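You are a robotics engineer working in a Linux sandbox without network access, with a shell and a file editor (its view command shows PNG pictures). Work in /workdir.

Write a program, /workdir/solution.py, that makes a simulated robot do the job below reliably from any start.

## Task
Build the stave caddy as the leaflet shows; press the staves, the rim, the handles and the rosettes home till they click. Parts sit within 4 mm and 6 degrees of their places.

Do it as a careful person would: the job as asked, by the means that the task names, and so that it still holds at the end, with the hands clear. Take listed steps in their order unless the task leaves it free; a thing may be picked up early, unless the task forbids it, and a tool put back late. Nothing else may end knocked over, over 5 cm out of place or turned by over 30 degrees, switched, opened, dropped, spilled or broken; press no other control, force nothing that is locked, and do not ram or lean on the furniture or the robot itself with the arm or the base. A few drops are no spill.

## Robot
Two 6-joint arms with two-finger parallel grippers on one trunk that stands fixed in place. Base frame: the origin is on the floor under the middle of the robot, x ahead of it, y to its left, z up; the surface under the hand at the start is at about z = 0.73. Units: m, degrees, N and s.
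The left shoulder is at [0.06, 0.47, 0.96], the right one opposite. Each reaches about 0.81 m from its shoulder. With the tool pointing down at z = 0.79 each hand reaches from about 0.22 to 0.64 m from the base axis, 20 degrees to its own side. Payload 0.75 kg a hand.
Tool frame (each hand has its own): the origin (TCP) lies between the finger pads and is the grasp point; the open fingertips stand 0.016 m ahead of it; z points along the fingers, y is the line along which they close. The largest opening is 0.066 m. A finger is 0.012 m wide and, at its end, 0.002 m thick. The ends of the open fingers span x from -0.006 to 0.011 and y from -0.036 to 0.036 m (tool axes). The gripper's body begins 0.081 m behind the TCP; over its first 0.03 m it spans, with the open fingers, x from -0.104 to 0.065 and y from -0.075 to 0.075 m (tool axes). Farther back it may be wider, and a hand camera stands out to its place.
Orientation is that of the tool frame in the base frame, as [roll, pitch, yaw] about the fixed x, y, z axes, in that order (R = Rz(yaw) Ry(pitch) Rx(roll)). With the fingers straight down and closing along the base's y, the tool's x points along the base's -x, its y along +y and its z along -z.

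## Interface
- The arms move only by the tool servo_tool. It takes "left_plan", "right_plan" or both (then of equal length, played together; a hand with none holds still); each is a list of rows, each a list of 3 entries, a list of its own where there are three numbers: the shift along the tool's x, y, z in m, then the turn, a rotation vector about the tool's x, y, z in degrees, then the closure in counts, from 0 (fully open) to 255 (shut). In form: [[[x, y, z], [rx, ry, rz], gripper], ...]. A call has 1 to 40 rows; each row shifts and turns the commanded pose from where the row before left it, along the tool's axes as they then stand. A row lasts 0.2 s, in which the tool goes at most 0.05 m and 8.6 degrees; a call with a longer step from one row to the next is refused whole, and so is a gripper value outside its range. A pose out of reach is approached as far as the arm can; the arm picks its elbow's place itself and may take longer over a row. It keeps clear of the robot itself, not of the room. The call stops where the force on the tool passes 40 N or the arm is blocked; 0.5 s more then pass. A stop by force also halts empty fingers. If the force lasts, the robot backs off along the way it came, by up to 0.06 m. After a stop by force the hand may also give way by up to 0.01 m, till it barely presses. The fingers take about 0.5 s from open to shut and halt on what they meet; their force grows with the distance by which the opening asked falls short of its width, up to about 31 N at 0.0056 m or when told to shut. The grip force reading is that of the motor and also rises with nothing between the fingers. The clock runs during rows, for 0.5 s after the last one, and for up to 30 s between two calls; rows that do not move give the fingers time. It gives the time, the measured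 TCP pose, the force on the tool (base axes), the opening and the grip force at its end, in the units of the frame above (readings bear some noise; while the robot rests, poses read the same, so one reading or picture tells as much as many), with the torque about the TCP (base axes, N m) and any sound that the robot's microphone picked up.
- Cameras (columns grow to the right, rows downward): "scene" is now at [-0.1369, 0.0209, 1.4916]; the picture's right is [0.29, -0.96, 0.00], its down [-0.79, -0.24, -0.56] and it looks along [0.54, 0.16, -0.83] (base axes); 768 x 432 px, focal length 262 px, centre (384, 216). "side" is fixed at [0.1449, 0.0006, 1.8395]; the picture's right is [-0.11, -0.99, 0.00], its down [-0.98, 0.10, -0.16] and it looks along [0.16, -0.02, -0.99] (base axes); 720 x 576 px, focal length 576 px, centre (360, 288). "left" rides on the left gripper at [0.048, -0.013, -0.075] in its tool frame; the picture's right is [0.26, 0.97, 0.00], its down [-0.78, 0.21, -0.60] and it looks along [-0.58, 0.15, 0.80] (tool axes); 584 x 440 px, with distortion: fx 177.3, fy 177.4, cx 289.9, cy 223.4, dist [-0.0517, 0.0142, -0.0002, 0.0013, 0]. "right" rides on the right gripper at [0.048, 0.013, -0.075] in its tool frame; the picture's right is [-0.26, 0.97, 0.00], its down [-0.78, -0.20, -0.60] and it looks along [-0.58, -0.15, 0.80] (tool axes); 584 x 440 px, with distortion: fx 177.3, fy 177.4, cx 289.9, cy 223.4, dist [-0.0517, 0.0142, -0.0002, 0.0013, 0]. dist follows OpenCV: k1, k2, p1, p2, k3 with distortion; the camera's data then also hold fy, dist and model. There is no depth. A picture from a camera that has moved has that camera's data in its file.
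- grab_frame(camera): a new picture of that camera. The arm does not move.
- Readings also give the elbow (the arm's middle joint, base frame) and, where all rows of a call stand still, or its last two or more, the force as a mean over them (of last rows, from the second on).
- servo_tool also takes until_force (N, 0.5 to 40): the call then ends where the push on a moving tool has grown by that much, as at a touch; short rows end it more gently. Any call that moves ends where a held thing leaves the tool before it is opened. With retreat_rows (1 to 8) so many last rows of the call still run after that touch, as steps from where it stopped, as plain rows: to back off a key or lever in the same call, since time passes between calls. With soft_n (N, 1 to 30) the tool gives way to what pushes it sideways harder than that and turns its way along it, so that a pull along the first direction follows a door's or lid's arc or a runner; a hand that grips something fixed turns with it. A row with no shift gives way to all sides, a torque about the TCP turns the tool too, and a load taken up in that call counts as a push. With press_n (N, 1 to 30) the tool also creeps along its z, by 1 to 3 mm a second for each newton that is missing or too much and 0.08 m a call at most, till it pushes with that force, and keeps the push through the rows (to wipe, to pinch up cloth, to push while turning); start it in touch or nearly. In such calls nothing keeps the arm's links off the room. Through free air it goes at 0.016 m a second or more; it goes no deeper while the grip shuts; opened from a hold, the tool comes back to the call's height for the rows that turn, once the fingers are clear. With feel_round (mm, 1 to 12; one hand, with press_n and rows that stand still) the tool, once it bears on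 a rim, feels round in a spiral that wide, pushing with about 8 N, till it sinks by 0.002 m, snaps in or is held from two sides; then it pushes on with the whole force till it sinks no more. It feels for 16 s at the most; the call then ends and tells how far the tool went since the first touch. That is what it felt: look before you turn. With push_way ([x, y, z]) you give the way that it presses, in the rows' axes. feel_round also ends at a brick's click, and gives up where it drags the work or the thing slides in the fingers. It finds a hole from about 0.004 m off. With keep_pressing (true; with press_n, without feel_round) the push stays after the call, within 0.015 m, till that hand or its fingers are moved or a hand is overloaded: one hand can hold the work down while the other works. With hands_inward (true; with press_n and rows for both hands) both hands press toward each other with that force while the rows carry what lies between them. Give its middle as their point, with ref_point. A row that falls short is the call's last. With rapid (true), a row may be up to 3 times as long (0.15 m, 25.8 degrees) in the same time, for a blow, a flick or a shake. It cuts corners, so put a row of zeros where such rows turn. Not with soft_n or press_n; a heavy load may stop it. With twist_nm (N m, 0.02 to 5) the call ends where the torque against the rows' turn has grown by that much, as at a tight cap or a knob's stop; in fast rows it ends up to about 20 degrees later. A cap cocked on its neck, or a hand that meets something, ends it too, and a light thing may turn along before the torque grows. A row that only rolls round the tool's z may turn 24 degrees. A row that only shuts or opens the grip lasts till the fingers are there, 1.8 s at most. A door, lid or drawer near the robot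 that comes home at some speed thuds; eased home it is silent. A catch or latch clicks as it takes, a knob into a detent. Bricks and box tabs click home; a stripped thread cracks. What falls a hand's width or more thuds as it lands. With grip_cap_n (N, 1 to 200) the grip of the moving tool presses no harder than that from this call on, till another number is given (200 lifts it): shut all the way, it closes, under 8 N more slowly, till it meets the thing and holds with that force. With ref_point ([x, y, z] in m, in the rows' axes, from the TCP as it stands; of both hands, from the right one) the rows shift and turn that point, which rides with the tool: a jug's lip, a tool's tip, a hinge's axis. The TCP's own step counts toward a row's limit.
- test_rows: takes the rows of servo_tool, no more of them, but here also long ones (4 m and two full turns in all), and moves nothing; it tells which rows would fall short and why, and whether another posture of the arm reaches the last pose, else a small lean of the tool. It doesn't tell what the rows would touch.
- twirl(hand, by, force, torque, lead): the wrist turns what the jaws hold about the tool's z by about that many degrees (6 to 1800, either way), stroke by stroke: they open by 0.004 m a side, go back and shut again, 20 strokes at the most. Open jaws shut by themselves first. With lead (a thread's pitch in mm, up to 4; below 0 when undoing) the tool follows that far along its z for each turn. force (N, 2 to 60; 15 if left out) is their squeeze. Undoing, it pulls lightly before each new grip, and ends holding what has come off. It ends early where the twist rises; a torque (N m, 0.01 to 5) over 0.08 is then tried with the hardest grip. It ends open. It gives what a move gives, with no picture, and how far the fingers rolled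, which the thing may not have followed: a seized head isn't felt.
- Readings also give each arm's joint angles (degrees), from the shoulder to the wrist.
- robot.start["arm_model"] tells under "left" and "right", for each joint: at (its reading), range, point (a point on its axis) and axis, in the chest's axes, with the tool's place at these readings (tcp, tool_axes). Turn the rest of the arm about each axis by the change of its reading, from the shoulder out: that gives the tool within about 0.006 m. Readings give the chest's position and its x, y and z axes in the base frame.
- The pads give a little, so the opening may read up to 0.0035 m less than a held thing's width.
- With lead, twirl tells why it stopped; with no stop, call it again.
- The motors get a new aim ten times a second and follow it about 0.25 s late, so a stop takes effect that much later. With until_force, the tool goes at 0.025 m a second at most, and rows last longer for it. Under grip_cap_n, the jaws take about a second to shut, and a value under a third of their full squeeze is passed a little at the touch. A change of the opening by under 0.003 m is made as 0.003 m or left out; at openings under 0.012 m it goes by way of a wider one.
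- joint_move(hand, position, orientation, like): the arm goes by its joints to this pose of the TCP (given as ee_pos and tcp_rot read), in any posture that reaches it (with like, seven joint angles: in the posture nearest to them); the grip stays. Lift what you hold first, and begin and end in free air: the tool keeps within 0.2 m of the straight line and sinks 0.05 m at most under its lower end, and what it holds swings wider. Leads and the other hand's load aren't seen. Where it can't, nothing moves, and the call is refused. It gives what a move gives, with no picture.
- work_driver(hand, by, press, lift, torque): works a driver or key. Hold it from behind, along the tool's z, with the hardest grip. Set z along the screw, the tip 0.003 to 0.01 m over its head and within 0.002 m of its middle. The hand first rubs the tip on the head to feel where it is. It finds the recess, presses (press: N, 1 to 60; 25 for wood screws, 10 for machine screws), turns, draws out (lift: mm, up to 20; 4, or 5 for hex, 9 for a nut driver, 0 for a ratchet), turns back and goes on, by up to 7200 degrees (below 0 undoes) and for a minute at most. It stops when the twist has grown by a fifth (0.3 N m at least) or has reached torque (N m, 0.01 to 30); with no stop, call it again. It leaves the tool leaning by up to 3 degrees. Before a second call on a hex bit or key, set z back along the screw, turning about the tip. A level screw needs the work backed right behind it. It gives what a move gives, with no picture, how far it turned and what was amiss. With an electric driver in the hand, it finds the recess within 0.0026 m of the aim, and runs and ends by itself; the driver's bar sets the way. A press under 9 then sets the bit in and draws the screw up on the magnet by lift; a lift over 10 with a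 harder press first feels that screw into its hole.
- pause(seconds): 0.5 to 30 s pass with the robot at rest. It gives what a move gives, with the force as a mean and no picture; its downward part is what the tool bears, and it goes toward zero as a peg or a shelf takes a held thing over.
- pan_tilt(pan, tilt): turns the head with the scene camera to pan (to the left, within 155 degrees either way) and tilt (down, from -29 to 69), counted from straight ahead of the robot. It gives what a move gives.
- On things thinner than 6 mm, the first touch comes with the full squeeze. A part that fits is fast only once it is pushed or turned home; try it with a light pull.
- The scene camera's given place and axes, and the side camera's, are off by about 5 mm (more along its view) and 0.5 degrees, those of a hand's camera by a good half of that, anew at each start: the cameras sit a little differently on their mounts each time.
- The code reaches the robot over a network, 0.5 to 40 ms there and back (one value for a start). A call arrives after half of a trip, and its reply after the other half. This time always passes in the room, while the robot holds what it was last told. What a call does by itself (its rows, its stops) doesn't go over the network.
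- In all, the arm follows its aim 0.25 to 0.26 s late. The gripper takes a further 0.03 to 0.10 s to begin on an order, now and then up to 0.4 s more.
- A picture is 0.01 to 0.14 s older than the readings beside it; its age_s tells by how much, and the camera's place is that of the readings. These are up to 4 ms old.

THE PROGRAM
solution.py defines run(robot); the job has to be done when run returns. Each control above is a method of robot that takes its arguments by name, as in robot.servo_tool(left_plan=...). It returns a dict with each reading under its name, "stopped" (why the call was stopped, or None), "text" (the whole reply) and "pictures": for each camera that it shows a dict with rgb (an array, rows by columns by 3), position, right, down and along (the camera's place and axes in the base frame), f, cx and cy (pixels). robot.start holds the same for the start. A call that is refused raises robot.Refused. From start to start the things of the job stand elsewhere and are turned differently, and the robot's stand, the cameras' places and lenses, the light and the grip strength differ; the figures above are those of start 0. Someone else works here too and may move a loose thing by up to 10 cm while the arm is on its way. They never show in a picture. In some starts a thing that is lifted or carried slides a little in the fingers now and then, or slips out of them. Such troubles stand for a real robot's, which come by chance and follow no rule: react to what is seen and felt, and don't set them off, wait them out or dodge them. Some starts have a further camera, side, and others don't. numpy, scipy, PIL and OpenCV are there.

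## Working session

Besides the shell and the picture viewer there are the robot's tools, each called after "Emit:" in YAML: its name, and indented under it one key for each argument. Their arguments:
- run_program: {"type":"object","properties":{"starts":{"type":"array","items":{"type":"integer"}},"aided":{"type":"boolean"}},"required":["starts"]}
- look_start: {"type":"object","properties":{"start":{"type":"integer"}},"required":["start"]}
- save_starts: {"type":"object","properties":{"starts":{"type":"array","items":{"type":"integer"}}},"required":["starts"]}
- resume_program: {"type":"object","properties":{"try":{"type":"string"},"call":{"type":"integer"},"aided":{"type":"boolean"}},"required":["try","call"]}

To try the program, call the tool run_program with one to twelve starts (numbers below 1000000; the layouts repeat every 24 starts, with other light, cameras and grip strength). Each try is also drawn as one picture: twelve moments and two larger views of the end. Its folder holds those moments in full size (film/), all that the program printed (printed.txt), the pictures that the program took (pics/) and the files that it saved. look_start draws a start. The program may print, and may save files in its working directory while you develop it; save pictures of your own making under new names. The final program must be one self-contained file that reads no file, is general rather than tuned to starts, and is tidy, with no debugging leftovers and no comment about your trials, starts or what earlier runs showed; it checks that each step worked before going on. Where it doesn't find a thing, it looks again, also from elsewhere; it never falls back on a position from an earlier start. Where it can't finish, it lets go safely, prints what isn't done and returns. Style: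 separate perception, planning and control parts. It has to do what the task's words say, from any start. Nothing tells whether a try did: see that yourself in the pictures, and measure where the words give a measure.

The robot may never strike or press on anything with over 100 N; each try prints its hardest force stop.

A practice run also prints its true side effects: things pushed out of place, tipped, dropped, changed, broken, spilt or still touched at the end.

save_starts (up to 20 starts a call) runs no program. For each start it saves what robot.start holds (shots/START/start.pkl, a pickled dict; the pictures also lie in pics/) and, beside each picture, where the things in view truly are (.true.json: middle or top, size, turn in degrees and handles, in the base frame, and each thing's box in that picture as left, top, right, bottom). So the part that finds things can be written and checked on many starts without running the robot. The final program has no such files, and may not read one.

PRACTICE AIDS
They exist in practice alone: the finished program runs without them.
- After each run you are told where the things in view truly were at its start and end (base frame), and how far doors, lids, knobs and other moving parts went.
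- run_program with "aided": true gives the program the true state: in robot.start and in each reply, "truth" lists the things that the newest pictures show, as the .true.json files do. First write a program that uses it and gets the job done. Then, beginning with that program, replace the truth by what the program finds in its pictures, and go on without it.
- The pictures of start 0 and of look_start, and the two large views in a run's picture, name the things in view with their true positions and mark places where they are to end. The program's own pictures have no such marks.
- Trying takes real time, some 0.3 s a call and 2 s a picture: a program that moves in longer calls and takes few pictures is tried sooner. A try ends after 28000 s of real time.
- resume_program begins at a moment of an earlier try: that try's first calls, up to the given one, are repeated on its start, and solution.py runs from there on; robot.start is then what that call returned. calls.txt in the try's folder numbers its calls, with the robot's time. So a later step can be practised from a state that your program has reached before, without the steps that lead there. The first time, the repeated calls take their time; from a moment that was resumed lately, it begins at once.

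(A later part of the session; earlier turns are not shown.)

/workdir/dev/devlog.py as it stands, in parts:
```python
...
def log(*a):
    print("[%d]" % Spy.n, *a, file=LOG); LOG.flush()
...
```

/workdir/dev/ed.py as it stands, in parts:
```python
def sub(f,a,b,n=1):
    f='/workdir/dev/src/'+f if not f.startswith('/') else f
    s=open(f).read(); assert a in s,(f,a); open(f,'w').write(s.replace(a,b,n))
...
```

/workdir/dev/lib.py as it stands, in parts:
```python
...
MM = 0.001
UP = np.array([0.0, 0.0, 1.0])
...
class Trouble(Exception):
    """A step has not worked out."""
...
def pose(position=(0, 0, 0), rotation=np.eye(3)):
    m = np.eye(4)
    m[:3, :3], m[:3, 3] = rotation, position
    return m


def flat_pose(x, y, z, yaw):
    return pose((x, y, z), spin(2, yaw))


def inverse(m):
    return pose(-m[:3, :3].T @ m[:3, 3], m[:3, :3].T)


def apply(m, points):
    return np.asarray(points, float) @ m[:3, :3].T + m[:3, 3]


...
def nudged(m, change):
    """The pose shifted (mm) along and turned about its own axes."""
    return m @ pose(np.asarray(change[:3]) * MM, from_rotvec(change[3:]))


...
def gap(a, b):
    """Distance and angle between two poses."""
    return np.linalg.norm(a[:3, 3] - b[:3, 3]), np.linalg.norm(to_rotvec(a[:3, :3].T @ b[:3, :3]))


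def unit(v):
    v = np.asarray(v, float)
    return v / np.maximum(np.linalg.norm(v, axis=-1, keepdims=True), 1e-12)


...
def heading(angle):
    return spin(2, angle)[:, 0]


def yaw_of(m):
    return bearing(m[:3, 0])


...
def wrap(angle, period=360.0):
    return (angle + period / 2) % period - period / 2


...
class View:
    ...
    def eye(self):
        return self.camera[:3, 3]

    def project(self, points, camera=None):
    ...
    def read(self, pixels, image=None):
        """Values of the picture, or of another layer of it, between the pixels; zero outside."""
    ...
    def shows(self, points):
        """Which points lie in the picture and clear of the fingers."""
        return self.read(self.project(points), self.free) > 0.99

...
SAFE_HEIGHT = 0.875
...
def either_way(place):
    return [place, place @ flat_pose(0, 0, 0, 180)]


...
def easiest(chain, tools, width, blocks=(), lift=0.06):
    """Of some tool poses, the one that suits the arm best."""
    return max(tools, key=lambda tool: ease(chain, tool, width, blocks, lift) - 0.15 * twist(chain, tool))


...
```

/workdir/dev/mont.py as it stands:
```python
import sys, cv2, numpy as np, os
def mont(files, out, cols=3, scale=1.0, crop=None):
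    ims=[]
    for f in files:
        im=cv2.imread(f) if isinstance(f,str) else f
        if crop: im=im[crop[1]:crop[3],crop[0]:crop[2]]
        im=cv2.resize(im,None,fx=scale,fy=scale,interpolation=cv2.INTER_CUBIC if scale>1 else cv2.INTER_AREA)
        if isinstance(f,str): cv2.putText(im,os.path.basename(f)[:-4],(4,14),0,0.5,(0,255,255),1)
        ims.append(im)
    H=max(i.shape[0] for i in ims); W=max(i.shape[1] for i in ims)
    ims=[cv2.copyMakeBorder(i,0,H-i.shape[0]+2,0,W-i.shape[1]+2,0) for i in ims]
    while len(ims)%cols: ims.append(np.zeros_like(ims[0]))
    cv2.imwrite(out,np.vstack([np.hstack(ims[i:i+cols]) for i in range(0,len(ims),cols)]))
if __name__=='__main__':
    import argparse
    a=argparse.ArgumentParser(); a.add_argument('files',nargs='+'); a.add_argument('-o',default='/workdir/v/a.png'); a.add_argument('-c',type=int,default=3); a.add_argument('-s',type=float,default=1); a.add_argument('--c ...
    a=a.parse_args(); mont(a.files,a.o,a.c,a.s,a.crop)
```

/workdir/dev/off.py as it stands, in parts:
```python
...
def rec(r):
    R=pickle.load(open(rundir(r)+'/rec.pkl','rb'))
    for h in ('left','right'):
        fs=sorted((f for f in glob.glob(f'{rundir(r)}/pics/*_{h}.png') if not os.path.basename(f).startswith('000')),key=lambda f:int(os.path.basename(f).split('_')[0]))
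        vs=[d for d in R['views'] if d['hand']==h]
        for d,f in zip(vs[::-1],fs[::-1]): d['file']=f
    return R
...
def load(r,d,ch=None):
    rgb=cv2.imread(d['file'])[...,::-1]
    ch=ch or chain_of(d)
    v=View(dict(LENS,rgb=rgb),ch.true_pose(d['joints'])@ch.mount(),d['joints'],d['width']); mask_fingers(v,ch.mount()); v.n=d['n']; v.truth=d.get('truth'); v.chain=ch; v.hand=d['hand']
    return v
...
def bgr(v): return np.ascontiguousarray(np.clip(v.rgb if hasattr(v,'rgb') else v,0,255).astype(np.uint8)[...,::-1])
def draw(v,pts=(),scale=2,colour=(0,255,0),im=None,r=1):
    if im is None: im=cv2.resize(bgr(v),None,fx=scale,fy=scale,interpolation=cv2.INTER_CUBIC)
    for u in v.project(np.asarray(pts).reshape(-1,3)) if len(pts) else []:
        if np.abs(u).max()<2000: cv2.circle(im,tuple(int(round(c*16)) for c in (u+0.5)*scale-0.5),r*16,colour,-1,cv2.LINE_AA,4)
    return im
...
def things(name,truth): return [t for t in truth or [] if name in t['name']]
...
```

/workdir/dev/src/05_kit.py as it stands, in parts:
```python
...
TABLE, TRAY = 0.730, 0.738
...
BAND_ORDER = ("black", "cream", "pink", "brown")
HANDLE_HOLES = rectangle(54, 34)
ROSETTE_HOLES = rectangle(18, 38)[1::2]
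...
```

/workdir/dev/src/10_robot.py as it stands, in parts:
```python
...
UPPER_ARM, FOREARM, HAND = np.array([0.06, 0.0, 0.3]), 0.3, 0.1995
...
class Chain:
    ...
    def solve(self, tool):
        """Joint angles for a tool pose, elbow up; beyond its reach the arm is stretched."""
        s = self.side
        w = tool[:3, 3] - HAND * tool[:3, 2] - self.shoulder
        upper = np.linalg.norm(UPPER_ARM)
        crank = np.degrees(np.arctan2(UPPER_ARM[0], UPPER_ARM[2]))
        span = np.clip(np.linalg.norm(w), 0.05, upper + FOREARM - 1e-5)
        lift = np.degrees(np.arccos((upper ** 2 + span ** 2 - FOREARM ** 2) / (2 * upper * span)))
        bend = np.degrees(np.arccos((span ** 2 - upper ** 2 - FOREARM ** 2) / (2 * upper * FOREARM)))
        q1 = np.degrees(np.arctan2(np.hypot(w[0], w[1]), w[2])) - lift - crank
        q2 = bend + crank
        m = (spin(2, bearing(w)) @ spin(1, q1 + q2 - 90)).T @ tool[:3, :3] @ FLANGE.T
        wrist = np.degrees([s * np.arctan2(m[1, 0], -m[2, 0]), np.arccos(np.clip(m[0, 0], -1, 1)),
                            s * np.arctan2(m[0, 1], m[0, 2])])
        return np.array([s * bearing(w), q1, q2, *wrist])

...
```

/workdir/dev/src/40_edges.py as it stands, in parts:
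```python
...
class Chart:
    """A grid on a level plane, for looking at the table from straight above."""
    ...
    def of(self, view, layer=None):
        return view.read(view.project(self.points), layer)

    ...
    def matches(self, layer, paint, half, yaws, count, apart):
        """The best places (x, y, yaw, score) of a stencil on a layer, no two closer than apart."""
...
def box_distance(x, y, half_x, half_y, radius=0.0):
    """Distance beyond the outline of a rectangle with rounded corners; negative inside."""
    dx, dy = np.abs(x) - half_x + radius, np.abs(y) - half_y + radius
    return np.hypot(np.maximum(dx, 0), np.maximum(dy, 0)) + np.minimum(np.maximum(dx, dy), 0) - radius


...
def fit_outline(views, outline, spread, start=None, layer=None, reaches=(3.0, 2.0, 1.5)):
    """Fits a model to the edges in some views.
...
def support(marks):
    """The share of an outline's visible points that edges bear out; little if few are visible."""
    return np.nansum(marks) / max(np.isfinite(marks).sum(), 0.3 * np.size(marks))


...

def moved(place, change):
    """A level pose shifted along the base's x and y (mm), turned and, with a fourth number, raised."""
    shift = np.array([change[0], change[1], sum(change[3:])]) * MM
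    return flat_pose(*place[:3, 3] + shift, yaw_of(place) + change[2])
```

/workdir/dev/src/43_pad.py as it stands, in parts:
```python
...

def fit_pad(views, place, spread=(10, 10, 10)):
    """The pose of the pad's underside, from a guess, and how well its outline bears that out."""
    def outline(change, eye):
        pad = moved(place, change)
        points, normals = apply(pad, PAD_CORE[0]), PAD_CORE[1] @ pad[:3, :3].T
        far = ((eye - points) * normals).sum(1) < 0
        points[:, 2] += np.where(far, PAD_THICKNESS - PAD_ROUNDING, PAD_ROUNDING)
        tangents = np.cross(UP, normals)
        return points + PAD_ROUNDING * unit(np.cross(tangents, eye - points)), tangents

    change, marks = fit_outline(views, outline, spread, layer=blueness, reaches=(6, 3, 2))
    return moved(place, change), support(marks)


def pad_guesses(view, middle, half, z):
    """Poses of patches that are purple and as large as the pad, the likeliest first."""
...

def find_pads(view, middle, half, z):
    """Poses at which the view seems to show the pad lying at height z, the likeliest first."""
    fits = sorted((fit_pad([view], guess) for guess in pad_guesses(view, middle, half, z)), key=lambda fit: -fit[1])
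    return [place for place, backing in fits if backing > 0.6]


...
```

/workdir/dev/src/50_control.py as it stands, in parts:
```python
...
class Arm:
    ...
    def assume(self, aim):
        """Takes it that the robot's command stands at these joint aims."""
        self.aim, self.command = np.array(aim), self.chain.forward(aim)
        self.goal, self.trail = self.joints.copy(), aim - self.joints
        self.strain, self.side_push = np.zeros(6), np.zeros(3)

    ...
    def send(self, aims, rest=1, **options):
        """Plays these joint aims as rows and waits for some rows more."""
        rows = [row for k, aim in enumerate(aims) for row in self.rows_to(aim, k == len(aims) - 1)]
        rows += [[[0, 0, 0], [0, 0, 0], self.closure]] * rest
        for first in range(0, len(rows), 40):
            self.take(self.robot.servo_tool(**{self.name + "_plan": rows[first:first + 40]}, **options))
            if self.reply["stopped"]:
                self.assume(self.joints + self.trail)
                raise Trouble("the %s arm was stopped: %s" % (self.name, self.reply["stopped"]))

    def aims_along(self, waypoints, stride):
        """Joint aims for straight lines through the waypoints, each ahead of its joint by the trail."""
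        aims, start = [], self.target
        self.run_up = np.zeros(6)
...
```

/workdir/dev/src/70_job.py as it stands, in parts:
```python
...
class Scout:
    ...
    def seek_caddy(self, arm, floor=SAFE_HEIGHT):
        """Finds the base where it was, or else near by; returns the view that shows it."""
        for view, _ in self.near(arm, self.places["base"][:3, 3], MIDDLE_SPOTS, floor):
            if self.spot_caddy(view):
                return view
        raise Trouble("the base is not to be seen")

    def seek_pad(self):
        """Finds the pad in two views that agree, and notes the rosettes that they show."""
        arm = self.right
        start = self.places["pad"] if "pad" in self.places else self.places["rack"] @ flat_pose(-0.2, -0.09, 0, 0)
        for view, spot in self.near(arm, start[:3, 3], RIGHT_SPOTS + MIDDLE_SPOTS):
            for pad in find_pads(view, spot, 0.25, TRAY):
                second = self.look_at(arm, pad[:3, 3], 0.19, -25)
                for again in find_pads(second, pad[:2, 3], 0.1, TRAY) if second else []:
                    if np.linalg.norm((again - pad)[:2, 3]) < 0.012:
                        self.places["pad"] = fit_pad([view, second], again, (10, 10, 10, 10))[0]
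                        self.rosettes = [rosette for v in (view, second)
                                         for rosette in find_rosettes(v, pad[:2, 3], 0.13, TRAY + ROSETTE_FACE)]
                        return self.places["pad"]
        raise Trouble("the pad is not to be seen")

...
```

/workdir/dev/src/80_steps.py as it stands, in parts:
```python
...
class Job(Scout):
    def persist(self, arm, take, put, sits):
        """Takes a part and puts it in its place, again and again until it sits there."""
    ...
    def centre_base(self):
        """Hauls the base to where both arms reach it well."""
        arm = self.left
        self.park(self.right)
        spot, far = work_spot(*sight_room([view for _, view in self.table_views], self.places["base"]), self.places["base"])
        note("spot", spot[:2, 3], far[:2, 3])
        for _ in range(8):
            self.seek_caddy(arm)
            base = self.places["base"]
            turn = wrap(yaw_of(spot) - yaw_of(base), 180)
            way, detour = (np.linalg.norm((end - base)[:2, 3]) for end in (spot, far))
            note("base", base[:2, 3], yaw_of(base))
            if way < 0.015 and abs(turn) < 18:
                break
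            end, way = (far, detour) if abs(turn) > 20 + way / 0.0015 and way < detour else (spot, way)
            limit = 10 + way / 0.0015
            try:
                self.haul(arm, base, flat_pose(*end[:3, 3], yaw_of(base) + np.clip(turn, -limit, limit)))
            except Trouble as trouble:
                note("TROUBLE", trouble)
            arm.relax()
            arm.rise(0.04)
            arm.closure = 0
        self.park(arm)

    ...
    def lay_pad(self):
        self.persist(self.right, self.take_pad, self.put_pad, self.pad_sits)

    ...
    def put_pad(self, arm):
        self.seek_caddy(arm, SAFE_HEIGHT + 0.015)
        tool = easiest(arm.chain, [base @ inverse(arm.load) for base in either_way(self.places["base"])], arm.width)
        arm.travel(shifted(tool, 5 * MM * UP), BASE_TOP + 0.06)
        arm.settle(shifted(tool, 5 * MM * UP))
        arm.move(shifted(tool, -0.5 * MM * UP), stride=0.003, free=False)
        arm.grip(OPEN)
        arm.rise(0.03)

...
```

View /workdir/v/a.png

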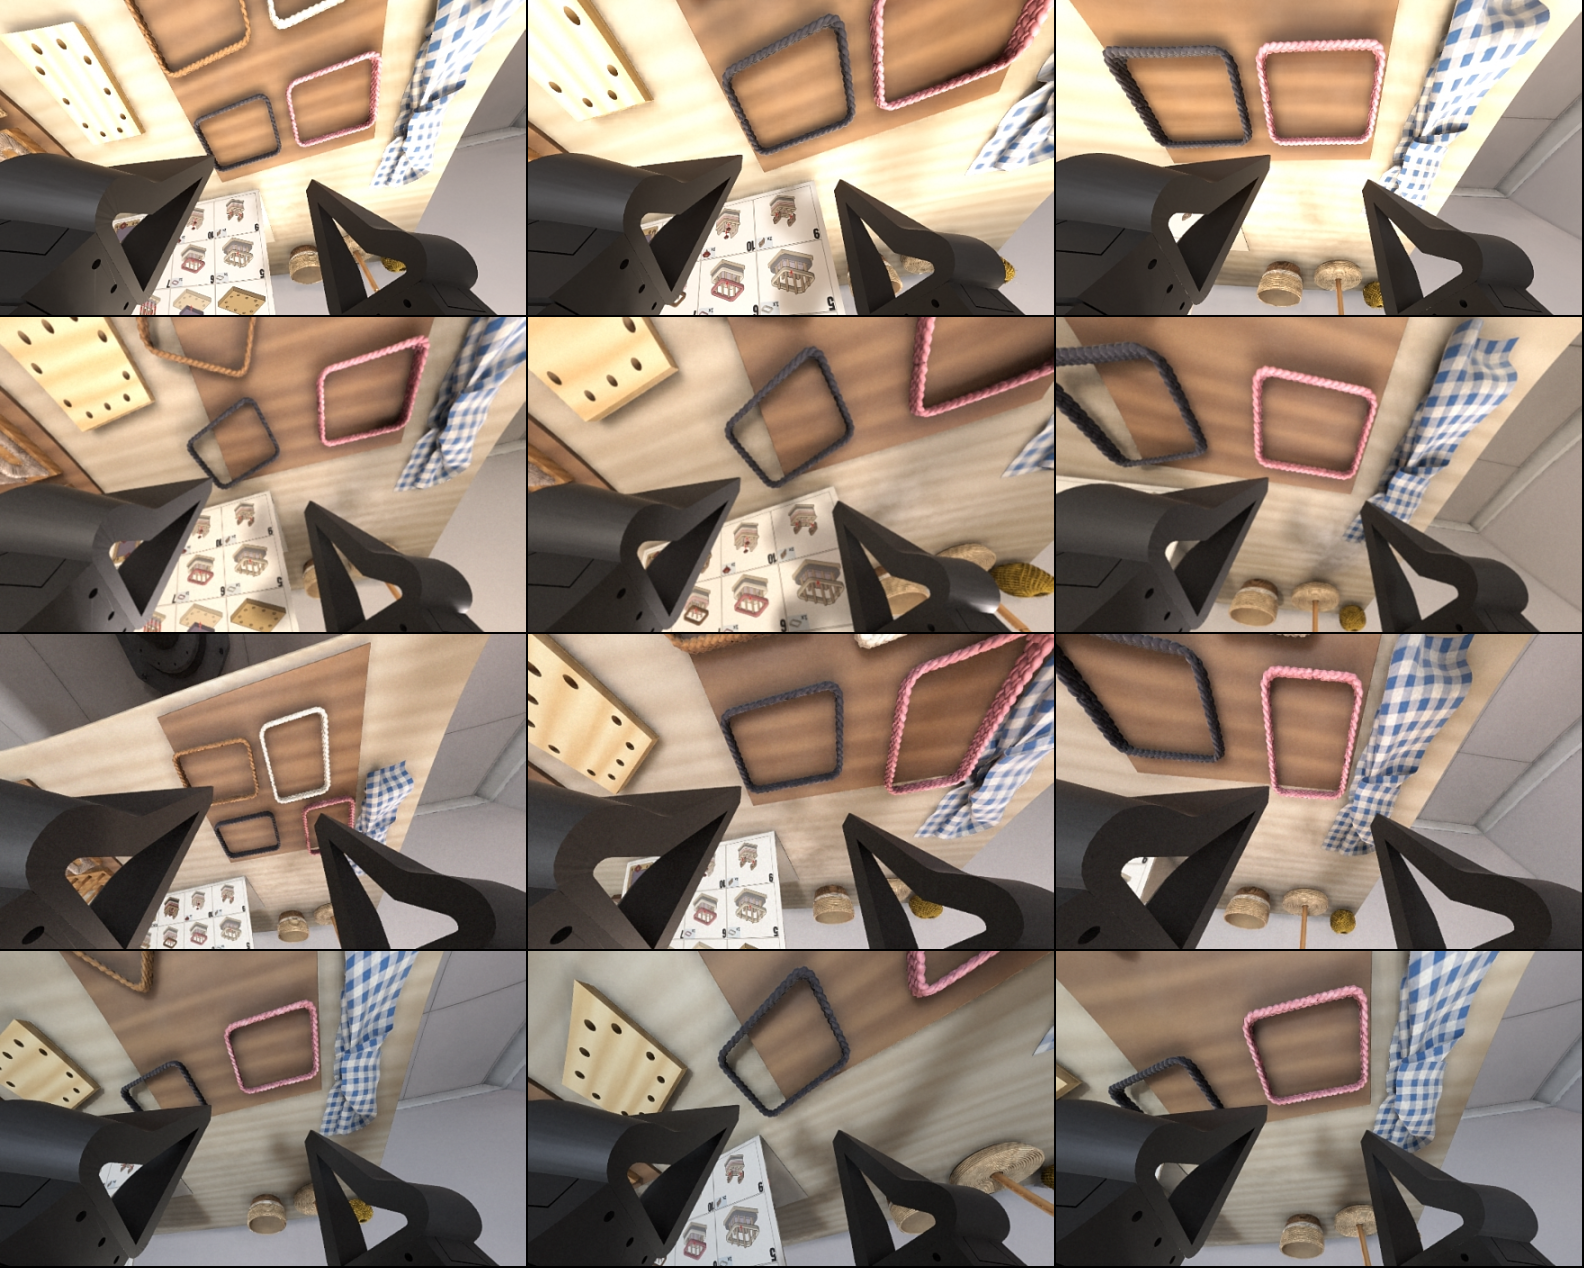

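```bash
cd /workdir/runs; grep -v -e "press" -e checkpoint -e racked -e "caddy" 020_start0/log.txt | cut -c1-130 | sed 's/  */ /g' | sed -n 4,62p; echo; sed -n 4,34p 020_start23/log.txt | cut -c1-130| sed 's/  */ /g'
```

```text
[50] spot [ 0.31 -0.02] [ 0.4 -0.02]
[52] base [0.35 0.02] -3.239
[52] haul 0.057 1.0 139.0
[57] depth -0.001
[66] base [ 0.31 -0.02] -8.746
[71] pad grip [ 283.96 -355.39 739.24] 0.962 0.0 [ 0. 0. 19.6]
[77] pad width 0.057 [-1.15 -0.7 0.59]
[139] TROUBLE the pad is not to be seen
[144] pad on base 1.975 0.441
[192] TROUBLE the pad is not to be seen
[197] pad on base 2.079 0.493
[197] stave 0 hole 0 1.0 15.0
[206] held [ 1.83 1.69 -0.43] 1.147 0.933
[213] try 0 0 [-0.87 0.53 3.69] [-0.01 0.16 -4.06]
[223] in hole? [-0.14 0.82 1. ] 0.955 0.784
[238] >> heard: snap
[240] tapped True True
[240] stave 1 hole 4 0.876 15.0
[249] >> stopped in row 6 (right hand): the held thing left the tool; the commanded pose is now the measured one
[249] TROUBLE the right arm was stopped: stopped in row 6 (right hand): the held thing left the tool; the commanded pose is now th
[254] stave 2 hole 4 0.875 15.0
[265] >> heard: thud
[268] held [-0.72 -0.11 -0.67] 0.873 0.928
[275] try 0 0 [2. 1. 5.07] [ 1.4 0.2 -5.57]
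[279] >> heard: snap
[282] stave 3 hole 8 1.0 15.0
[295] held [-0.57 -0.07 -0.65] 1.193 0.9
[302] try 0 0 [-1.33 -1.41 2.9 ] [ 1.86 0.22 -5.16]
[312] in hole? [0.05 0.14 1. ] 0.795 0.707
[322] >> heard: snap
[324] tapped True True
[324] stave 4 hole 1 1.0 15.0
[335] held [-0.81 1.22 -0.4 ] 1.106 0.933
[342] try 0 0 [0.22 0.13 2.94] [ 0.33 0.49 -6.86]
[352] in hole? [-2.34 7.03 0.71] 1.0 0.686
[364] tapped False False
[366] in hole? [0.09 0.72 1. ] 0.864 0.708
[379] >> heard: snap
[381] tapped True True
[381] stave 5 hole 5 1.0 15.0
[391] held [-0.67 0.75 -1.12] 1.157 0.888
[398] try 0 0 [1.95 0.87 4.07] [ 0.93 0.25 -5.11]
[408] in hole? [-0.5 1.28 0.99] 0.887 0.591
[423] >> heard: snap
[425] tapped True True
[425] stave 6 hole 7 1.0 15.0
[437] held [ 0.1 -0.61 0.18] 0.784 0.888
[444] try 0 0 [-1.2 0.12 1.41] [ 0.01 0.58 -3.68]
[450] try -2 0 [0.01 0.08 5.42] [-0.16 -1.61 -4.52]
[455] >> heard: snap
[458] stave 7 hole 3 1.0 15.0
[468] held [0.3 0.86 0.07] 0.255 0.866
[475] try 0 0 [-0.67 0.33 2.33] [ 0.76 0.79 -5.61]
[485] in hole? [0.13 0.16 1. ] 0.795 0.592
[501] >> heard: snap
[503] tapped True True
[503] stave 8 hole 6 1.0 15.0
[514] held [-0.83 -1.14 -0.07] 1.279 0.9
[521] try 0 0 [ 0.35 -0.07 2.54] [ 1.34 0.52 -5.13]

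[49] [-2.02 -0.1 0.06 4.09 1.31 -2.51] [-4.88 -0.65 3.36 -0.26 -0.29 -0.11]
[50] spot [ 0.35 -0.05] [ 0.44 -0.05]
[52] caddy [-0.09 0.57] -0.079 [1.] [1. 1. 1. 1. 1. 1. 1. 1. 1. 1.]
[52] base [ 0.56 -0. ] 14.645
[52] haul 0.056 0.877 144.0
[57] depth -1.315
[75] caddy [ 9.93 15.91] 19.872 [0.11 1. ] [1. 1. 1. 1. 1. 1. 1. 1. 1. 1.]
[75] base [ 0.35 -0.04] 9.135
[75] haul 0.057 1.0 139.0
[81] depth -1.695
[89] caddy [-0.8 2.14] 0.867 [1.] [1. 1. 1. 1. 1. 1. 1. 1. 1. 1.]
[89] base [ 0.35 -0.05] -7.995
[90] >> left hand out of reach, approached as far as the arm can: row 2 (row 2: the arm is stretched; short by 0.007 m and 0.0 
[90] checkpoint centred
[94] pad grip [ 444.65 -476.71 736.85] 0.724 0.0 [-24. 0. 19.6]
[104] pad width 0.057 [0.72 0.48 0.78]
[107] caddy [-0.71 0.62] 0.127 [1.] [0.91 1. 1. 1. 0. 1. 1. 0. 1. 1. ]
[108] >> right hand out of reach, approached as far as the arm can: row 3 (row 3: the arm would meet the other arm; short by 0.
[109] >> right hand out of reach, approached as far as the arm can: row 1 (row 1: the arm would meet the other arm; short by 0.
[110] >> right hand out of reach, approached as far as the arm can: row 1 (row 1: the arm would meet the other arm; short by 0.
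[111] >> right hand out of reach, approached as far as the arm can: row 1 (row 1: the arm would meet the other arm; short by 0.
[112] >> right hand out of reach, approached as far as the arm can: row 1 (row 1: the arm would meet the other arm; short by 0.
[113] >> right hand out of reach, approached as far as the arm can: row 1 (row 1: the arm would meet the other arm; short by 0.
[114] >> right hand out of reach, approached as far as the arm can: row 1 (row 1: the arm would meet the other arm; short by 0.
[115] >> right hand out of reach, approached as far as the arm can: row 10 (row 10: the arm would meet the other arm; short by 
[116] >> heard: thud
[117] >> right hand out of reach, approached as far as the arm can: row 1 (row 1: the arm would meet the other arm; short by 0.
[118] >> right hand out of reach, approached as far as the arm can: row 1 (row 1: the arm would meet the other arm; short by 0.
[119] caddy [0.29 0.11] -0.012 [0.99] [1. 1. 1. 1. 0. 0.95 1. 0. 1. 1. ]
[120] >> right hand out of reach, approached as far as the arm can: row 1 (row 1: the arm would meet the other arm; short by 0.
[122] >> right hand out of reach, approached as far as the arm can: row 1 (row 1: the arm would meet the other arm; short by 0.
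```

```bash
cd /workdir/runs; grep "^\[90\] *>>" 020_start23/log.txt; awk -F'[][]' '$2>=77 && $2<=100' 020_start0/log.txt | cut -c1-150; cd ../dev; cat > q.py <<'E'
from off import *
R=rec('020_start23')
for c in R['calls'][86:91]: print(c[0],c[3].get('left_ee_pos'),c[3].get('left_tcp_rot'),c[3].get('left_joint angles'), c[3]['text'][:0])
print(R['calls'][89][3]['text'][:700])
R=rec('020_start0')
for c in R['calls'][246:266]:
    if c[1]!='grab_frame': print(c[0],c[3].get('time_s'),c[3]['right_ee_pos'],c[3]['right_width'],c[3].get('heard'))
ims=[bgr(load('020_start0',d))[:350] for d in R['views'] if d['n'] in (87,89,91,254,257,265,266)]
print([d['n'] for d in R['views'] if 76<d['n']<100 or 245<d['n']<270])
mont(ims,'/workdir/v/a.png',3,0.8)
E
python q.py
```

```text
[90]    >> left hand out of reach, approached as far as the arm can: row 2 (row 2: the arm is stretched; short by 0.007 m and 0.0 degrees)
[77] pad width 0.057 [-1.15 -0.7   0.59]
[80] caddy [0. 0.] 0.0 [0.] [0. 0. 0. 0. 0. 0. 0. 0. 0. 0.]
[82] caddy [-1.49  2.57] -1.231 [1.] [1.   1.   1.   1.   0.   1.   1.   0.45 1.   1.  ]
[93] caddy [ 0.4  -0.16] 0.06 [1.] [1. 1. 1. 1. 1. 1. 1. 1. 1. 1.]
87 [0.4001, -0.054, 0.797] [-177.0, 38.6, 158.0] [63.9, 49.1, 0.0, 72.7, -43.2, 33.4, 72.3] 
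88 [0.3723, -0.0465, 0.8929] [-177.2, 7.2, 120.7] [57.9, 54.6, 0.0, 34.3, 2.9, 84.0, -1.7] 
89 None None None 
90 [0.3734, -0.0477, 0.9339] [-177.3, 7.4, 120.1] [57.9, 59.2, 0.0, 17.5, 2.9, 96.1, -1.8] 
91 [0.3737, -0.0478, 0.9343] [-177.3, 7.4, 120.1] [57.8, 59.5, 0.0, 16.7, 2.9, 96.5, -1.8] 
time_s: 141.1
left_ee_pos: [0.3734, -0.0477, 0.9339]
left_tcp_rot: [-177.3, 7.4, 120.1]
left_wrist_force: [-1.9, 2.9, -0.2]
left_torque: [-0.01, 0.01, 0.02]
left_width: 0.0659
left_finger_force: 0.0
left_joint angles: [57.9, 59.2, 0.0, 17.5, 2.9, 96.1, -1.8]
left_elbow: [0.213, 0.2259, 1.063]
left hand out of reach, approached as far as the arm can: row 2 (row 2: the arm is stretched; short by 0.007 m and 0.0 degrees)
right_ee_pos: [0.3333, -0.3634, 1.0012]
right_tcp_rot: [-176.3, 1.9, -159.4]
right_wrist_force: [0.2, 0.0, -0.4]
right_torque: [-0.04, -0.01, -0.01]
right_width: 0.0659
right_finger_force: 0.1
right_joint angles: [24.0, -12.2, 0.0, 114.8, -4.0, 75.8, 4.3]
right_elbow: [0.055, -
247 393.2 [0.3078, -0.0187, 0.9324] 0.0075 None
249 394.8 [0.3073, -0.0183, 0.8768] 0.0 None
250 396.4 [0.308, -0.0176, 0.8775] 0.0 None
251 397.9 [0.3075, -0.0183, 0.8777] 0.008 None
252 400.3 [0.3093, -0.0165, 0.9427] 0.008 None
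253 403.6 [0.3395, -0.0141, 0.8884] 0.066 None
255 407.7 [0.4776, -0.2719, 0.8645] 0.04 None
257 410.0 [0.4753, -0.2719, 0.8266] 0.026 None
258 411.6 [0.4771, -0.2707, 0.8266] 0.026 None
259 412.7 [0.4772, -0.2706, 0.8267] 0.026 None
260 413.8 [0.4766, -0.2702, 0.8254] 0.026 None
261 414.8 [0.4768, -0.27, 0.8254] 0.026 None
262 415.9 [0.4765, -0.2704, 0.8253] 0.026 None
263 417.4 [0.4766, -0.2708, 0.8253] 0.0075 None
264 419.4 [0.4777, -0.2709, 0.8543] 0.0075 None
265 423.1 [0.3075, -0.0163, 0.9335] 0.0075 thud
[80, 82, 93, 95, 97, 99, 248, 254, 256, 266, 268]
```

```bash
cd /workdir/dev; cat > q.py <<'E'
from off import *
R=rec('020_start0')
ims=[bgr(load('020_start0',d))[:350] for d in R['views'] if d['n'] in (248,254,266)]
mont(ims,'/workdir/v/a.png',3,0.9)
for d in R['views']:
    if d['n'] in (254,256,266): print(d['n'],[(t['centre'],t['tilt'],t['yaw']) for t in things('wooden stave',d['truth']) if t['centre'][1]>-0.15])
E
python q.py
```

```text
254 [([0.348, 0.012, 0.784], 0, -74.0), ([0.306, -0.017, 0.81], 0, -49.0)]
256 [([0.348, 0.012, 0.784], 0, -74.0), ([0.306, -0.017, 0.81], 0, -49.0)]
266 [([0.348, 0.012, 0.784], 0, -74.0), ([0.343, 0.14, 0.734], 90, 86.0), ([0.304, -0.018, 0.898], 1, -35.0)]
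```

View /workdir/v/a.png

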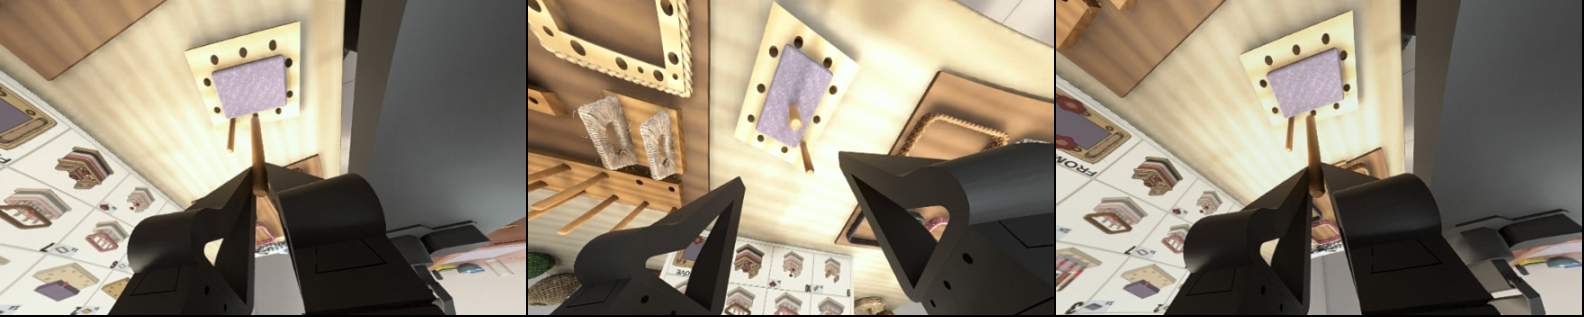

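```bash
cd /workdir/dev; python - <<'E'
from ed import *
sub('10_robot.py','''        """Joint angles for a tool pose, elbow up; beyond its reach the arm is stretched."""''','''        """Joint angles for a tool pose, elbow up; a pose beyond the reach is drawn in towards the shoulder."""''')
sub('10_robot.py','0.05, upper + FOREARM - 1e-5)','0.05, upper + FOREARM - 3 * MM)')
sub('50_control.py','''                raise Trouble("the %s arm was stopped: %s" % (self.name, self.reply["stopped"]))
''','''                raise Trouble("the %s arm was stopped: %s" % (self.name, self.reply["stopped"]))
            if "out of reach" in self.reply["text"]:
                self.assume(self.joints + self.trail)
                raise Trouble("the %s arm fell short" % self.name)
''')
sub('43_pad.py','''def find_pads(view, middle, half, z):
    """Poses at which the view seems to show the pad lying at height z, the likeliest first."""
    fits = sorted((fit_pad([view], guess) for guess in pad_guesses(view, middle, half, z)), key=lambda fit: -fit[1])
    return [place for place, backing in fits if backing > 0.6]''','''def find_pads(view, middle, half, z, spread=(10, 10, 10)):
    """Poses at which the view seems to show the pad lying at height z, the likeliest first."""
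    fits = [fit_pad([view], guess, spread) for guess in pad_guesses(view, middle, half, z)]
    return [place for place, backing in sorted(fits, key=lambda fit: -fit[1]) if backing > 0.6]''')
sub('43_pad.py','def fit_pad(views, place, spread=(10, 10, 10)):','def fit_pad(views, place, spread):')
sub('70_job.py','find_pads(view, spot, 0.25, TRAY):','find_pads(view, spot, 0.25, TRAY, ANY_LEVEL):')
sub('70_job.py','find_pads(second, pad[:2, 3], 0.1, TRAY) if','find_pads(second, pad[:2, 3], 0.1, pad[2, 3], ANY_LEVEL) if')
sub('70_job.py','fit_pad([view, second], again, (10, 10, 10, 10))','fit_pad([view, second], again, ANY_LEVEL)')
sub('40_edges.py','def moved(place','ANY_LEVEL = (10, 10, 10, 10)\n\n\ndef moved(place')
sub('80_steps.py','''        self.persist(self.right, self.take_pad''','''        self.seek_caddy(self.right)
        self.persist(self.right, self.take_pad''')
sub('80_steps.py','''        self.seek_caddy(arm, SAFE_HEIGHT + 0.015)
        tool = easiest(arm.chain, [base @ inverse(arm.load) for base in either_way(self.places["base"])], arm.width)
''','''        base = self.places["base"]
        self.seek_caddy(arm, SAFE_HEIGHT + 0.015)
        if gap(base, self.places["base"])[0] > 6 * MM:
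            base = self.places["base"]
        tool = easiest(arm.chain, [place @ inverse(arm.load) for place in either_way(base)], arm.width)
''')
E
cat > src/44_bands.py <<'E'


def ring_line(half_x, half_y, radius, step):
    """Points and tangents along a rectangle with rounded corners."""
    points, tangents = [], []
    for angle, (out, along) in zip((0, 90, 180, 270), itertools.cycle([(half_x, half_y), (half_y, half_x)])):
        straight = np.linspace(radius - along, along - radius, int(2 * along / step))
        points += [out * heading(angle) + s * heading(angle + 90) for s in straight]
        points.append((out - radius) * heading(angle) + (along - radius) * heading(angle + 90) + radius * heading(angle + 45))
        tangents += [heading(angle + 90)] * len(straight) + [heading(angle + 135)]
    return np.array(points), np.array(tangents)


BAND_LINE = ring_line(*BAND_HALF, BAND_CORNER, 3.5 * MM)


def band_outline(place, eye):
    """Points and tangents of both outlines of a band's wall, as seen from the eye."""
    centres, tangents = apply(place, BAND_LINE[0] + BAND_HEIGHT / 2 * UP), BAND_LINE[1] @ place[:3, :3].T
    side = unit(np.cross(tangents, centres - eye))
    offset = BAND_WALL / 2 * side + (BAND_HEIGHT - BAND_WALL) / 2 * np.sign(side @ place[:3, 2])[:, None] * place[:3, 2]
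    return np.vstack([centres + offset, centres - offset]), np.vstack([tangents, tangents])


def roughness(view):
    """How busy the picture is about each pixel, from 0 to 1."""
    if "rough" not in view.cache:
        light = cv2.GaussianBlur(np.log(view.rgb + 25), (0, 0), 0.8)
        slope = np.hypot(cv2.Sobel(light, cv2.CV_32F, 1, 0), cv2.Sobel(light, cv2.CV_32F, 0, 1)).mean(2) / 8
        view.cache["rough"] = cv2.GaussianBlur(slope / (slope + 0.04), (0, 0), 1.0)
    return view.cache["rough"]


def band_guesses(view, middle, half, z):
    """Poses of rings that are as large as a band and rougher than what is about them."""
    chart = Chart(middle, half, z + 0.6 * BAND_HEIGHT, 2 * MM)
    shown = view.shows(chart.points)
    if not shown.any():
        return []
    layer = chart.of(view, roughness(view))
    layer = shown * (layer - np.median(layer[shown]))

    def paint(x, y):
        beyond = box_distance(x, y, *BAND_HALF, BAND_CORNER)
        wall, inside, outside = np.abs(beyond) < 4 * MM, np.abs(beyond + 20 * MM) < 6 * MM, np.abs(beyond - 16 * MM) < 4 * MM
        return wall / wall.sum() - 0.7 * inside / inside.sum() - 0.3 * outside / outside.sum()

    found = chart.matches(layer, paint, 0.1, np.arange(0, 180, 4), 6, 0.06)
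    return [(flat_pose(x, y, z, yaw),score) for x, y, yaw, score in found if score > 0.05]


def fit_band(views, place, spread):
    """A band's pose, from a guess, and its support; spread is that of its shifts (mm) and turns."""
    middle = pose(BAND_HEIGHT / 2 * UP)

    def changed(change):
        return nudged(place @ middle, change) @ inverse(middle)

    change, marks = fit_outline(views, lambda c, eye: band_outline(changed(c), eye), spread, reaches=(5, 3, 2))
    return changed(change), support(marks)


def band_colour(view, place):
    top = apply(place, BAND_LINE[0] + (BAND_HEIGHT - 2 * MM) * UP)
    red, green, blue = np.log(np.median(view.read(view.project(top[view.shows(top)])), axis=0) + 10)
    return np.array([red - green, blue - green, green])
E
python - <<'E'
import sys; sys.path.insert(0,'/workdir/dev')
from ed import *
sub('05_kit.py','HANDLE_HOLES =','BAND_HALF, BAND_CORNER, BAND_WALL, BAND_HEIGHT = (64 * MM, 48 * MM), 10 * MM, 7 * MM, 18 * MM\nHANDLE_HOLES =')
E
./build.sh devlog.py e8.py; cat > tb.py <<'E'
from off import *
for s in (0,1,4,9,17,23):
    r='008_start%d'%s; ds=[d for d in rec(r)['views'] if d['hand']=='left'][-7:]
    T={tuple(t['centre']):t for d in ds for t in things('band',d['truth'])}.values()
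    for d in (ds[0],ds[3],ds[6]):
        v=load(r,d); out=[]
        for g,sc in band_guesses(v,(0.44,0.3),0.3,TRAY):
            p,b=fit_band([v],g,(8,8,0.5,0.2,0.2,8))
            t=min(T,key=lambda t:np.linalg.norm(t['centre'][:2]-p[:2,3])); e=(p[:2,3]-t['centre'][:2])*1000
            out.append(('%.2f %.2f'%(sc,b))+(' (%.1f %.1f %.1f) %s'%(*e,wrap(yaw_of(p)-t['yaw'],180),band_colour(v,p)) if np.abs(e).max()<15 else ' X'))
        print(s,d['n'],' | '.join(out))
E
time python tb.py
```

```text
0 45 0.38 0.67 (-9.1 10.3 1.3) [ 0.16 -0.01  5.41] | 0.33 0.79 (-6.2 9.1 0.8) [ 0.12 -0.02  4.59] | 0.22 0.68 (-8.0 5.2 0.8) [ 0.27 -0.37  5.27] | 0.20 0.31 X | 0.19 0.25 X | 0.19 0.35 X
0 51 0.40 0.62 (-4.7 8.7 0.9) [0.09 0.01 4.63] | 0.25 0.71 (-5.9 13.7 1.1) [ 0.23 -0.01  5.33] | 0.18 0.35 X | 0.18 0.20 X | 0.18 0.14 X | 0.16 0.30 X
0 57 0.39 0.57 (-4.7 3.4 1.0) [ 0.27 -0.36  5.22] | 0.33 0.77 (-5.5 7.3 0.9) [ 0.12 -0.05  4.46] | 0.33 0.68 (-3.3 12.1 2.1) [ 0.34 -0.01  5.13] | 0.22 0.38 X | 0.20 0.28 X | 0.18 0.30 X
1 43 0.35 0.74 (5.9 0.4 0.9) [0.35 0.02 5.2 ] | 0.29 0.80 (8.9 0.7 0.7) [0.11 0.   4.38] | 0.17 0.54 X | 0.16 0.19 X | 0.16 0.30 X | 0.16 0.25 X
1 49 0.36 0.66 (8.7 1.4 0.7) [0.08 0.02 4.37] | 0.18 0.23 X | 0.17 0.37 X | 0.17 0.29 X | 0.16 0.63 (-8.9 -13.0 -89.2) [0.44 0.03 5.  ] | 0.16 0.17 X
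1 55 0.35 0.59 (8.6 -0.3 0.3) [ 0.31 -0.34  5.  ] | 0.26 0.72 (9.8 2.1 0.8) [ 0.1  -0.03  4.16] | 0.25 0.70 (8.2 2.8 -0.0) [0.4  0.01 5.  ] | 0.19 0.20 X | 0.19 0.24 X | 0.15 0.34 X
4 47 0.36 0.71 (-4.1 2.3 0.3) [ 0.09 -0.1   5.3 ] | 0.33 0.88 (-0.5 2.6 0.2) [ 0.11 -0.05  4.02] | 0.32 0.47 (-2.6 1.0 -0.0) [ 0.31 -0.35  4.75] | 0.27 0.72 (2.3 5.1 0.2) [ 0.38 -0.02  4.82] | 0.20 0.35 X | 0.17 0.26 X
4 53 0.35 0.70 (-2.3 2.1 0.1) [0.08 0.02 4.17] | 0.33 0.61 (-3.9 1.7 0.8) [0.43 0.   4.86] | 0.14 0.30 X | 0.14 0.31 X | 0.12 0.26 X | 0.12 0.15 X
4 59 0.35 0.56 (-2.7 1.4 0.3) [ 0.32 -0.36  4.79] | 0.33 0.68 (-4.3 2.6 0.6) [ 0.11 -0.13  5.28] | 0.21 0.69 (-1.5 3.2 -0.2) [ 0.39 -0.    4.92] | 0.19 0.91 (-0.3 3.0 0.3) [ 0.09 -0.03  3.9 ] | 0.16 0.07 X | 0.15 0.17 X
9 47 0.39 0.86 (5.4 1.2 -0.3) [ 0.03 -0.04  5.53] | 0.32 0.92 (6.0 1.1 -0.3) [ 0.12 -0.    4.23] | 0.25 0.49 (7.1 -0.7 -0.2) [ 0.27 -0.31  4.98] | 0.24 0.66 (10.7 4.5 0.6) [ 0.37 -0.01  5.  ] | 0.21 0.36 X | 0.18 0.32 X
9 53 0.35 0.72 (5.5 1.0 0.1) [0.09 0.06 4.37] | 0.32 0.70 (4.9 6.0 0.1) [0.38 0.02 5.1 ] | 0.17 0.22 X | 0.17 0.34 X | 0.15 0.27 X | 0.13 0.29 X
9 59 0.38 0.64 (5.4 0.8 0.2) [ 0.31 -0.33  5.04] | 0.29 0.67 (5.1 1.5 -0.5) [ 0.01 -0.06  5.57] | 0.26 0.73 (10.0 8.0 0.6) [0.32 0.04 5.22] | 0.24 0.61 (3.5 0.4 -1.4) [0.1  0.03 4.1 ] | 0.21 0.11 X | 0.16 0.30 X
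17 47 0.41 0.64 (-0.2 -1.8 0.2) [0.27 0.06 5.13] | 0.20 0.30 X | 0.17 0.25 X | 0.17 0.22 X | 0.17 0.75 (-0.2 -6.1 0.6) [0.02 0.08 4.21] | 0.16 0.26 X
17 53 0.37 0.65 (-0.3 -1.5 -0.1) [0.01 0.08 4.24] | 0.15 0.19 X | 0.15 0.30 X | 0.14 0.24 X | 0.11 0.08 X | 0.11 0.25 X
17 59 0.31 0.54 (0.2 -3.0 -0.1) [ 0.24 -0.3   4.57] | 0.22 0.78 (6.8 0.2 -0.0) [0.35 0.07 4.81] | 0.19 0.37 (-13.8 0.2 -7.6) [ 0.06 -0.01  3.77] | 0.19 0.33 X | 0.16 0.13 X | 0.15 0.30 X
23 47 0.40 0.78 (1.6 0.2 -0.4) [ 0.04 -0.1   5.54] | 0.33 0.69 (0.3 0.0 -0.7) [ 0.37 -0.41  5.07] | 0.28 0.94 (0.9 -2.2 -0.8) [ 0.25 -0.12  4.33] | 0.23 0.49 X | 0.20 0.37 X | 0.18 0.83 (8.9 -2.2 -1.4) [ 0.39 -0.1   5.15]
23 53 0.37 0.65 (2.4 0.5 -0.8) [ 0.38 -0.07  5.18] | 0.35 0.76 (0.7 -1.7 -0.7) [ 0.18 -0.05  4.45] | 0.18 0.25 X | 0.16 0.37 X | 0.16 0.27 X | 0.15 0.30 X
23 59 0.37 0.57 (0.4 -0.6 -0.4) [ 0.39 -0.43  5.01] | 0.24 0.76 (4.6 4.0 -0.4) [ 0.09 -0.1   5.49] | 0.23 0.35 X | 0.20 0.85 (-7.8 -1.0 0.0) [ 0.3  -0.29  4.13] | 0.20 0.77 (2.3 -1.5 -0.3) [ 0.39 -0.06  5.15] | 0.17 0.15 X
real	0m7.227s
user	0m7.064s
sys	0m0.285s
```

Emit:
run_program:
  starts: [23,9]
  aided: true

```text
start 23: the program ran to its end; ended at 873 s after 531 calls; force stops 0; side effects: none; picture: runs/021_start23/film.png
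truly, at the start (base frame, m): drilled caddy base middle [0.563, -0.001, 0.739], turned 15.0 degrees; lining pad middle [0.449, -0.475, 0.745], turned 132.0 degrees; plaited band middle [0.594, 0.187, 0.747], turned -3.0 degrees; plaited band middle [0.41, 0.345, 0.747], turned -90.0 degrees; plaited band middle [0.641, 0.336, 0.747], turned -2.0 degrees; plaited band middle [0.41, 0.185, 0.747], turned -90.0 degrees; wooden stave middle [0.555, -0.234, 0.786], turned -82.0 degrees; wooden stave middle [0.562, -0.284, 0.786], turned -82.0 degrees; wooden stave middle [0.569, -0.333, 0.786], turned -82.0 degrees; wooden stave middle [0.575, -0.383, 0.786], turned -82.0 degrees; wooden stave middle [0.582, -0.433, 0.786], turned -82.0 degrees; wooden stave middle [0.6, -0.228, 0.786], turned -82.0 degrees; wooden stave middle [0.606, -0.278, 0.786], turned -82.0 degrees; wooden stave middle [0.613, -0.327, 0.786], turned -82.0 degrees; wooden stave middle [0.62, -0.377, 0.786], turned -82.0 degrees; wooden stave middle [0.626, -0.427, 0.786], turned -82.0 degrees
truly, at the end (base frame, m): drilled caddy base middle [0.353, -0.048, 0.739], turned -2.0 degrees; lining pad middle [0.352, -0.048, 0.755], turned 178.0 degrees; plaited band middle [0.594, 0.187, 0.747], turned -3.0 degrees; plaited band middle [0.41, 0.345, 0.747], turned -90.0 degrees; plaited band middle [0.641, 0.336, 0.747], turned -2.0 degrees; plaited band middle [0.41, 0.185, 0.747], turned -90.0 degrees; wooden stave middle [0.39, -0.011, 0.784], turned -52.0 degrees; wooden stave middle [0.407, -0.032, 0.784], turned -20.0 degrees; wooden stave middle [0.354, -0.01, 0.784], turned -27.0 degrees; wooden stave middle [0.406, -0.068, 0.784], turned -79.0 degrees; wooden stave middle [0.318, -0.009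, 0.784], turned -21.0 degrees; wooden stave middle [0.387, -0.087, 0.784], turned -55.0 degrees; wooden stave middle [0.299, -0.028, 0.784], turned -41.0 degrees; wooden stave middle [0.351, -0.086, 0.784], turned -54.0 degrees; wooden stave middle [0.298, -0.064, 0.784], turned -26.0 degrees; wooden stave middle [0.315, -0.085, 0.784], turned 7.0 degrees

start 9: the program ran to its end; ended at 750 s after 450 calls; force stops 0; side effects: none; picture: runs/021_start9/film.png
truly, at the start (base frame, m): drilled caddy base middle [0.533, -0.029, 0.739], turned 114.0 degrees; lining pad middle [0.444, -0.457, 0.745], turned -168.0 degrees; plaited band middle [0.595, 0.216, 0.747], turned -89.0 degrees; plaited band middle [0.46, 0.34, 0.747], turned 3.0 degrees; plaited band middle [0.613, 0.394, 0.747], turned -177.0 degrees; plaited band middle [0.451, 0.201, 0.747], turned 87.0 degrees; wooden stave middle [0.625, -0.225, 0.786], turned -90.0 degrees; wooden stave middle [0.625, -0.275, 0.786], turned -90.0 degrees; wooden stave middle [0.625, -0.325, 0.786], turned -90.0 degrees; wooden stave middle [0.625, -0.375, 0.786], turned -90.0 degrees; wooden stave middle [0.625, -0.425, 0.786], turned -90.0 degrees; wooden stave middle [0.67, -0.225, 0.786], turned -90.0 degrees; wooden stave middle [0.67, -0.275, 0.786], turned -90.0 degrees; wooden stave middle [0.67, -0.325, 0.786], turned -90.0 degrees; wooden stave middle [0.67, -0.375, 0.786], turned -90.0 degrees; wooden stave middle [0.67, -0.425, 0.786], turned -90.0 degrees
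truly, at the end (base frame, m): drilled caddy base middle [0.402, -0.02, 0.739], turned 172.0 degrees; lining pad middle [0.402, -0.02, 0.755], turned 172.0 degrees; plaited band middle [0.595, 0.216, 0.747], turned -89.0 degrees; plaited band middle [0.46, 0.34, 0.747], turned 3.0 degrees; plaited band middle [0.613, 0.394, 0.747], turned -177.0 degrees; plaited band middle [0.451, 0.201, 0.747], turned 87.0 degrees; wooden stave middle [0.443, 0.012, 0.784], turned -55.0 degrees; wooden stave middle [0.458, -0.01, 0.784], turned -31.0 degrees; wooden stave middle [0.407, 0.017, 0.784], turned -55.0 degrees; wooden stave middle [0.372, 0.022, 0.784], turned -48.0 degrees; wooden stave middle [0.453, -0.046, 0.784], turned -52.0 degrees; wooden stave middle [0.351, 0.005, 0.784], turned -52.0 degrees; wooden stave middle [0.432, -0.063, 0.784], turned -62.0 degrees; wooden stave middle [0.397, -0.058, 0.784], turned -53.0 degrees; wooden stave middle [0.346, -0.03, 0.784], turned -39.0 degrees; wooden stave middle [0.361, -0.053, 0.784], turned -1.0 degrees
```

```bash
cd /workdir/dev; cat > q.py <<'E'
from off import *
ims=[]
for s,k in ((9,3),(4,6)):
    r='008_start%d'%s; ds=[d for d in rec(r)['views'] if d['hand']=='left'][-7:]
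    v=load(r,ds[k]); g=band_guesses(v,(0.44,0.3),0.3,TRAY)[0][0]
    p,b=fit_band([v],g,(8,8,0.5,0.2,0.2,8))
    im=draw(v,band_outline(p,v.eye)[0],4); u=(v.project(p[:3,3])*4).astype(int)
    ims.append(im[max(u[1]-380,0):u[1]+380,u[0]-380:u[0]+380])
mont(ims,'/workdir/v/a.png',2,1)
E
python q.py; grep -c . ../runs/021_start9/log.txt; grep -e TROUBLE -e "checkpoint staves" -e "pad on" -e "tapped F" ../runs/021_start*/log.txt | cut -c1-150
```

```text
213
../runs/021_start23/log.txt:[104] pad on base 0.832 0.193
../runs/021_start23/log.txt:[531] checkpoint staves
../runs/021_start9/log.txt:[94] pad on base 0.573 0.163
../runs/021_start9/log.txt:[450] checkpoint staves
```

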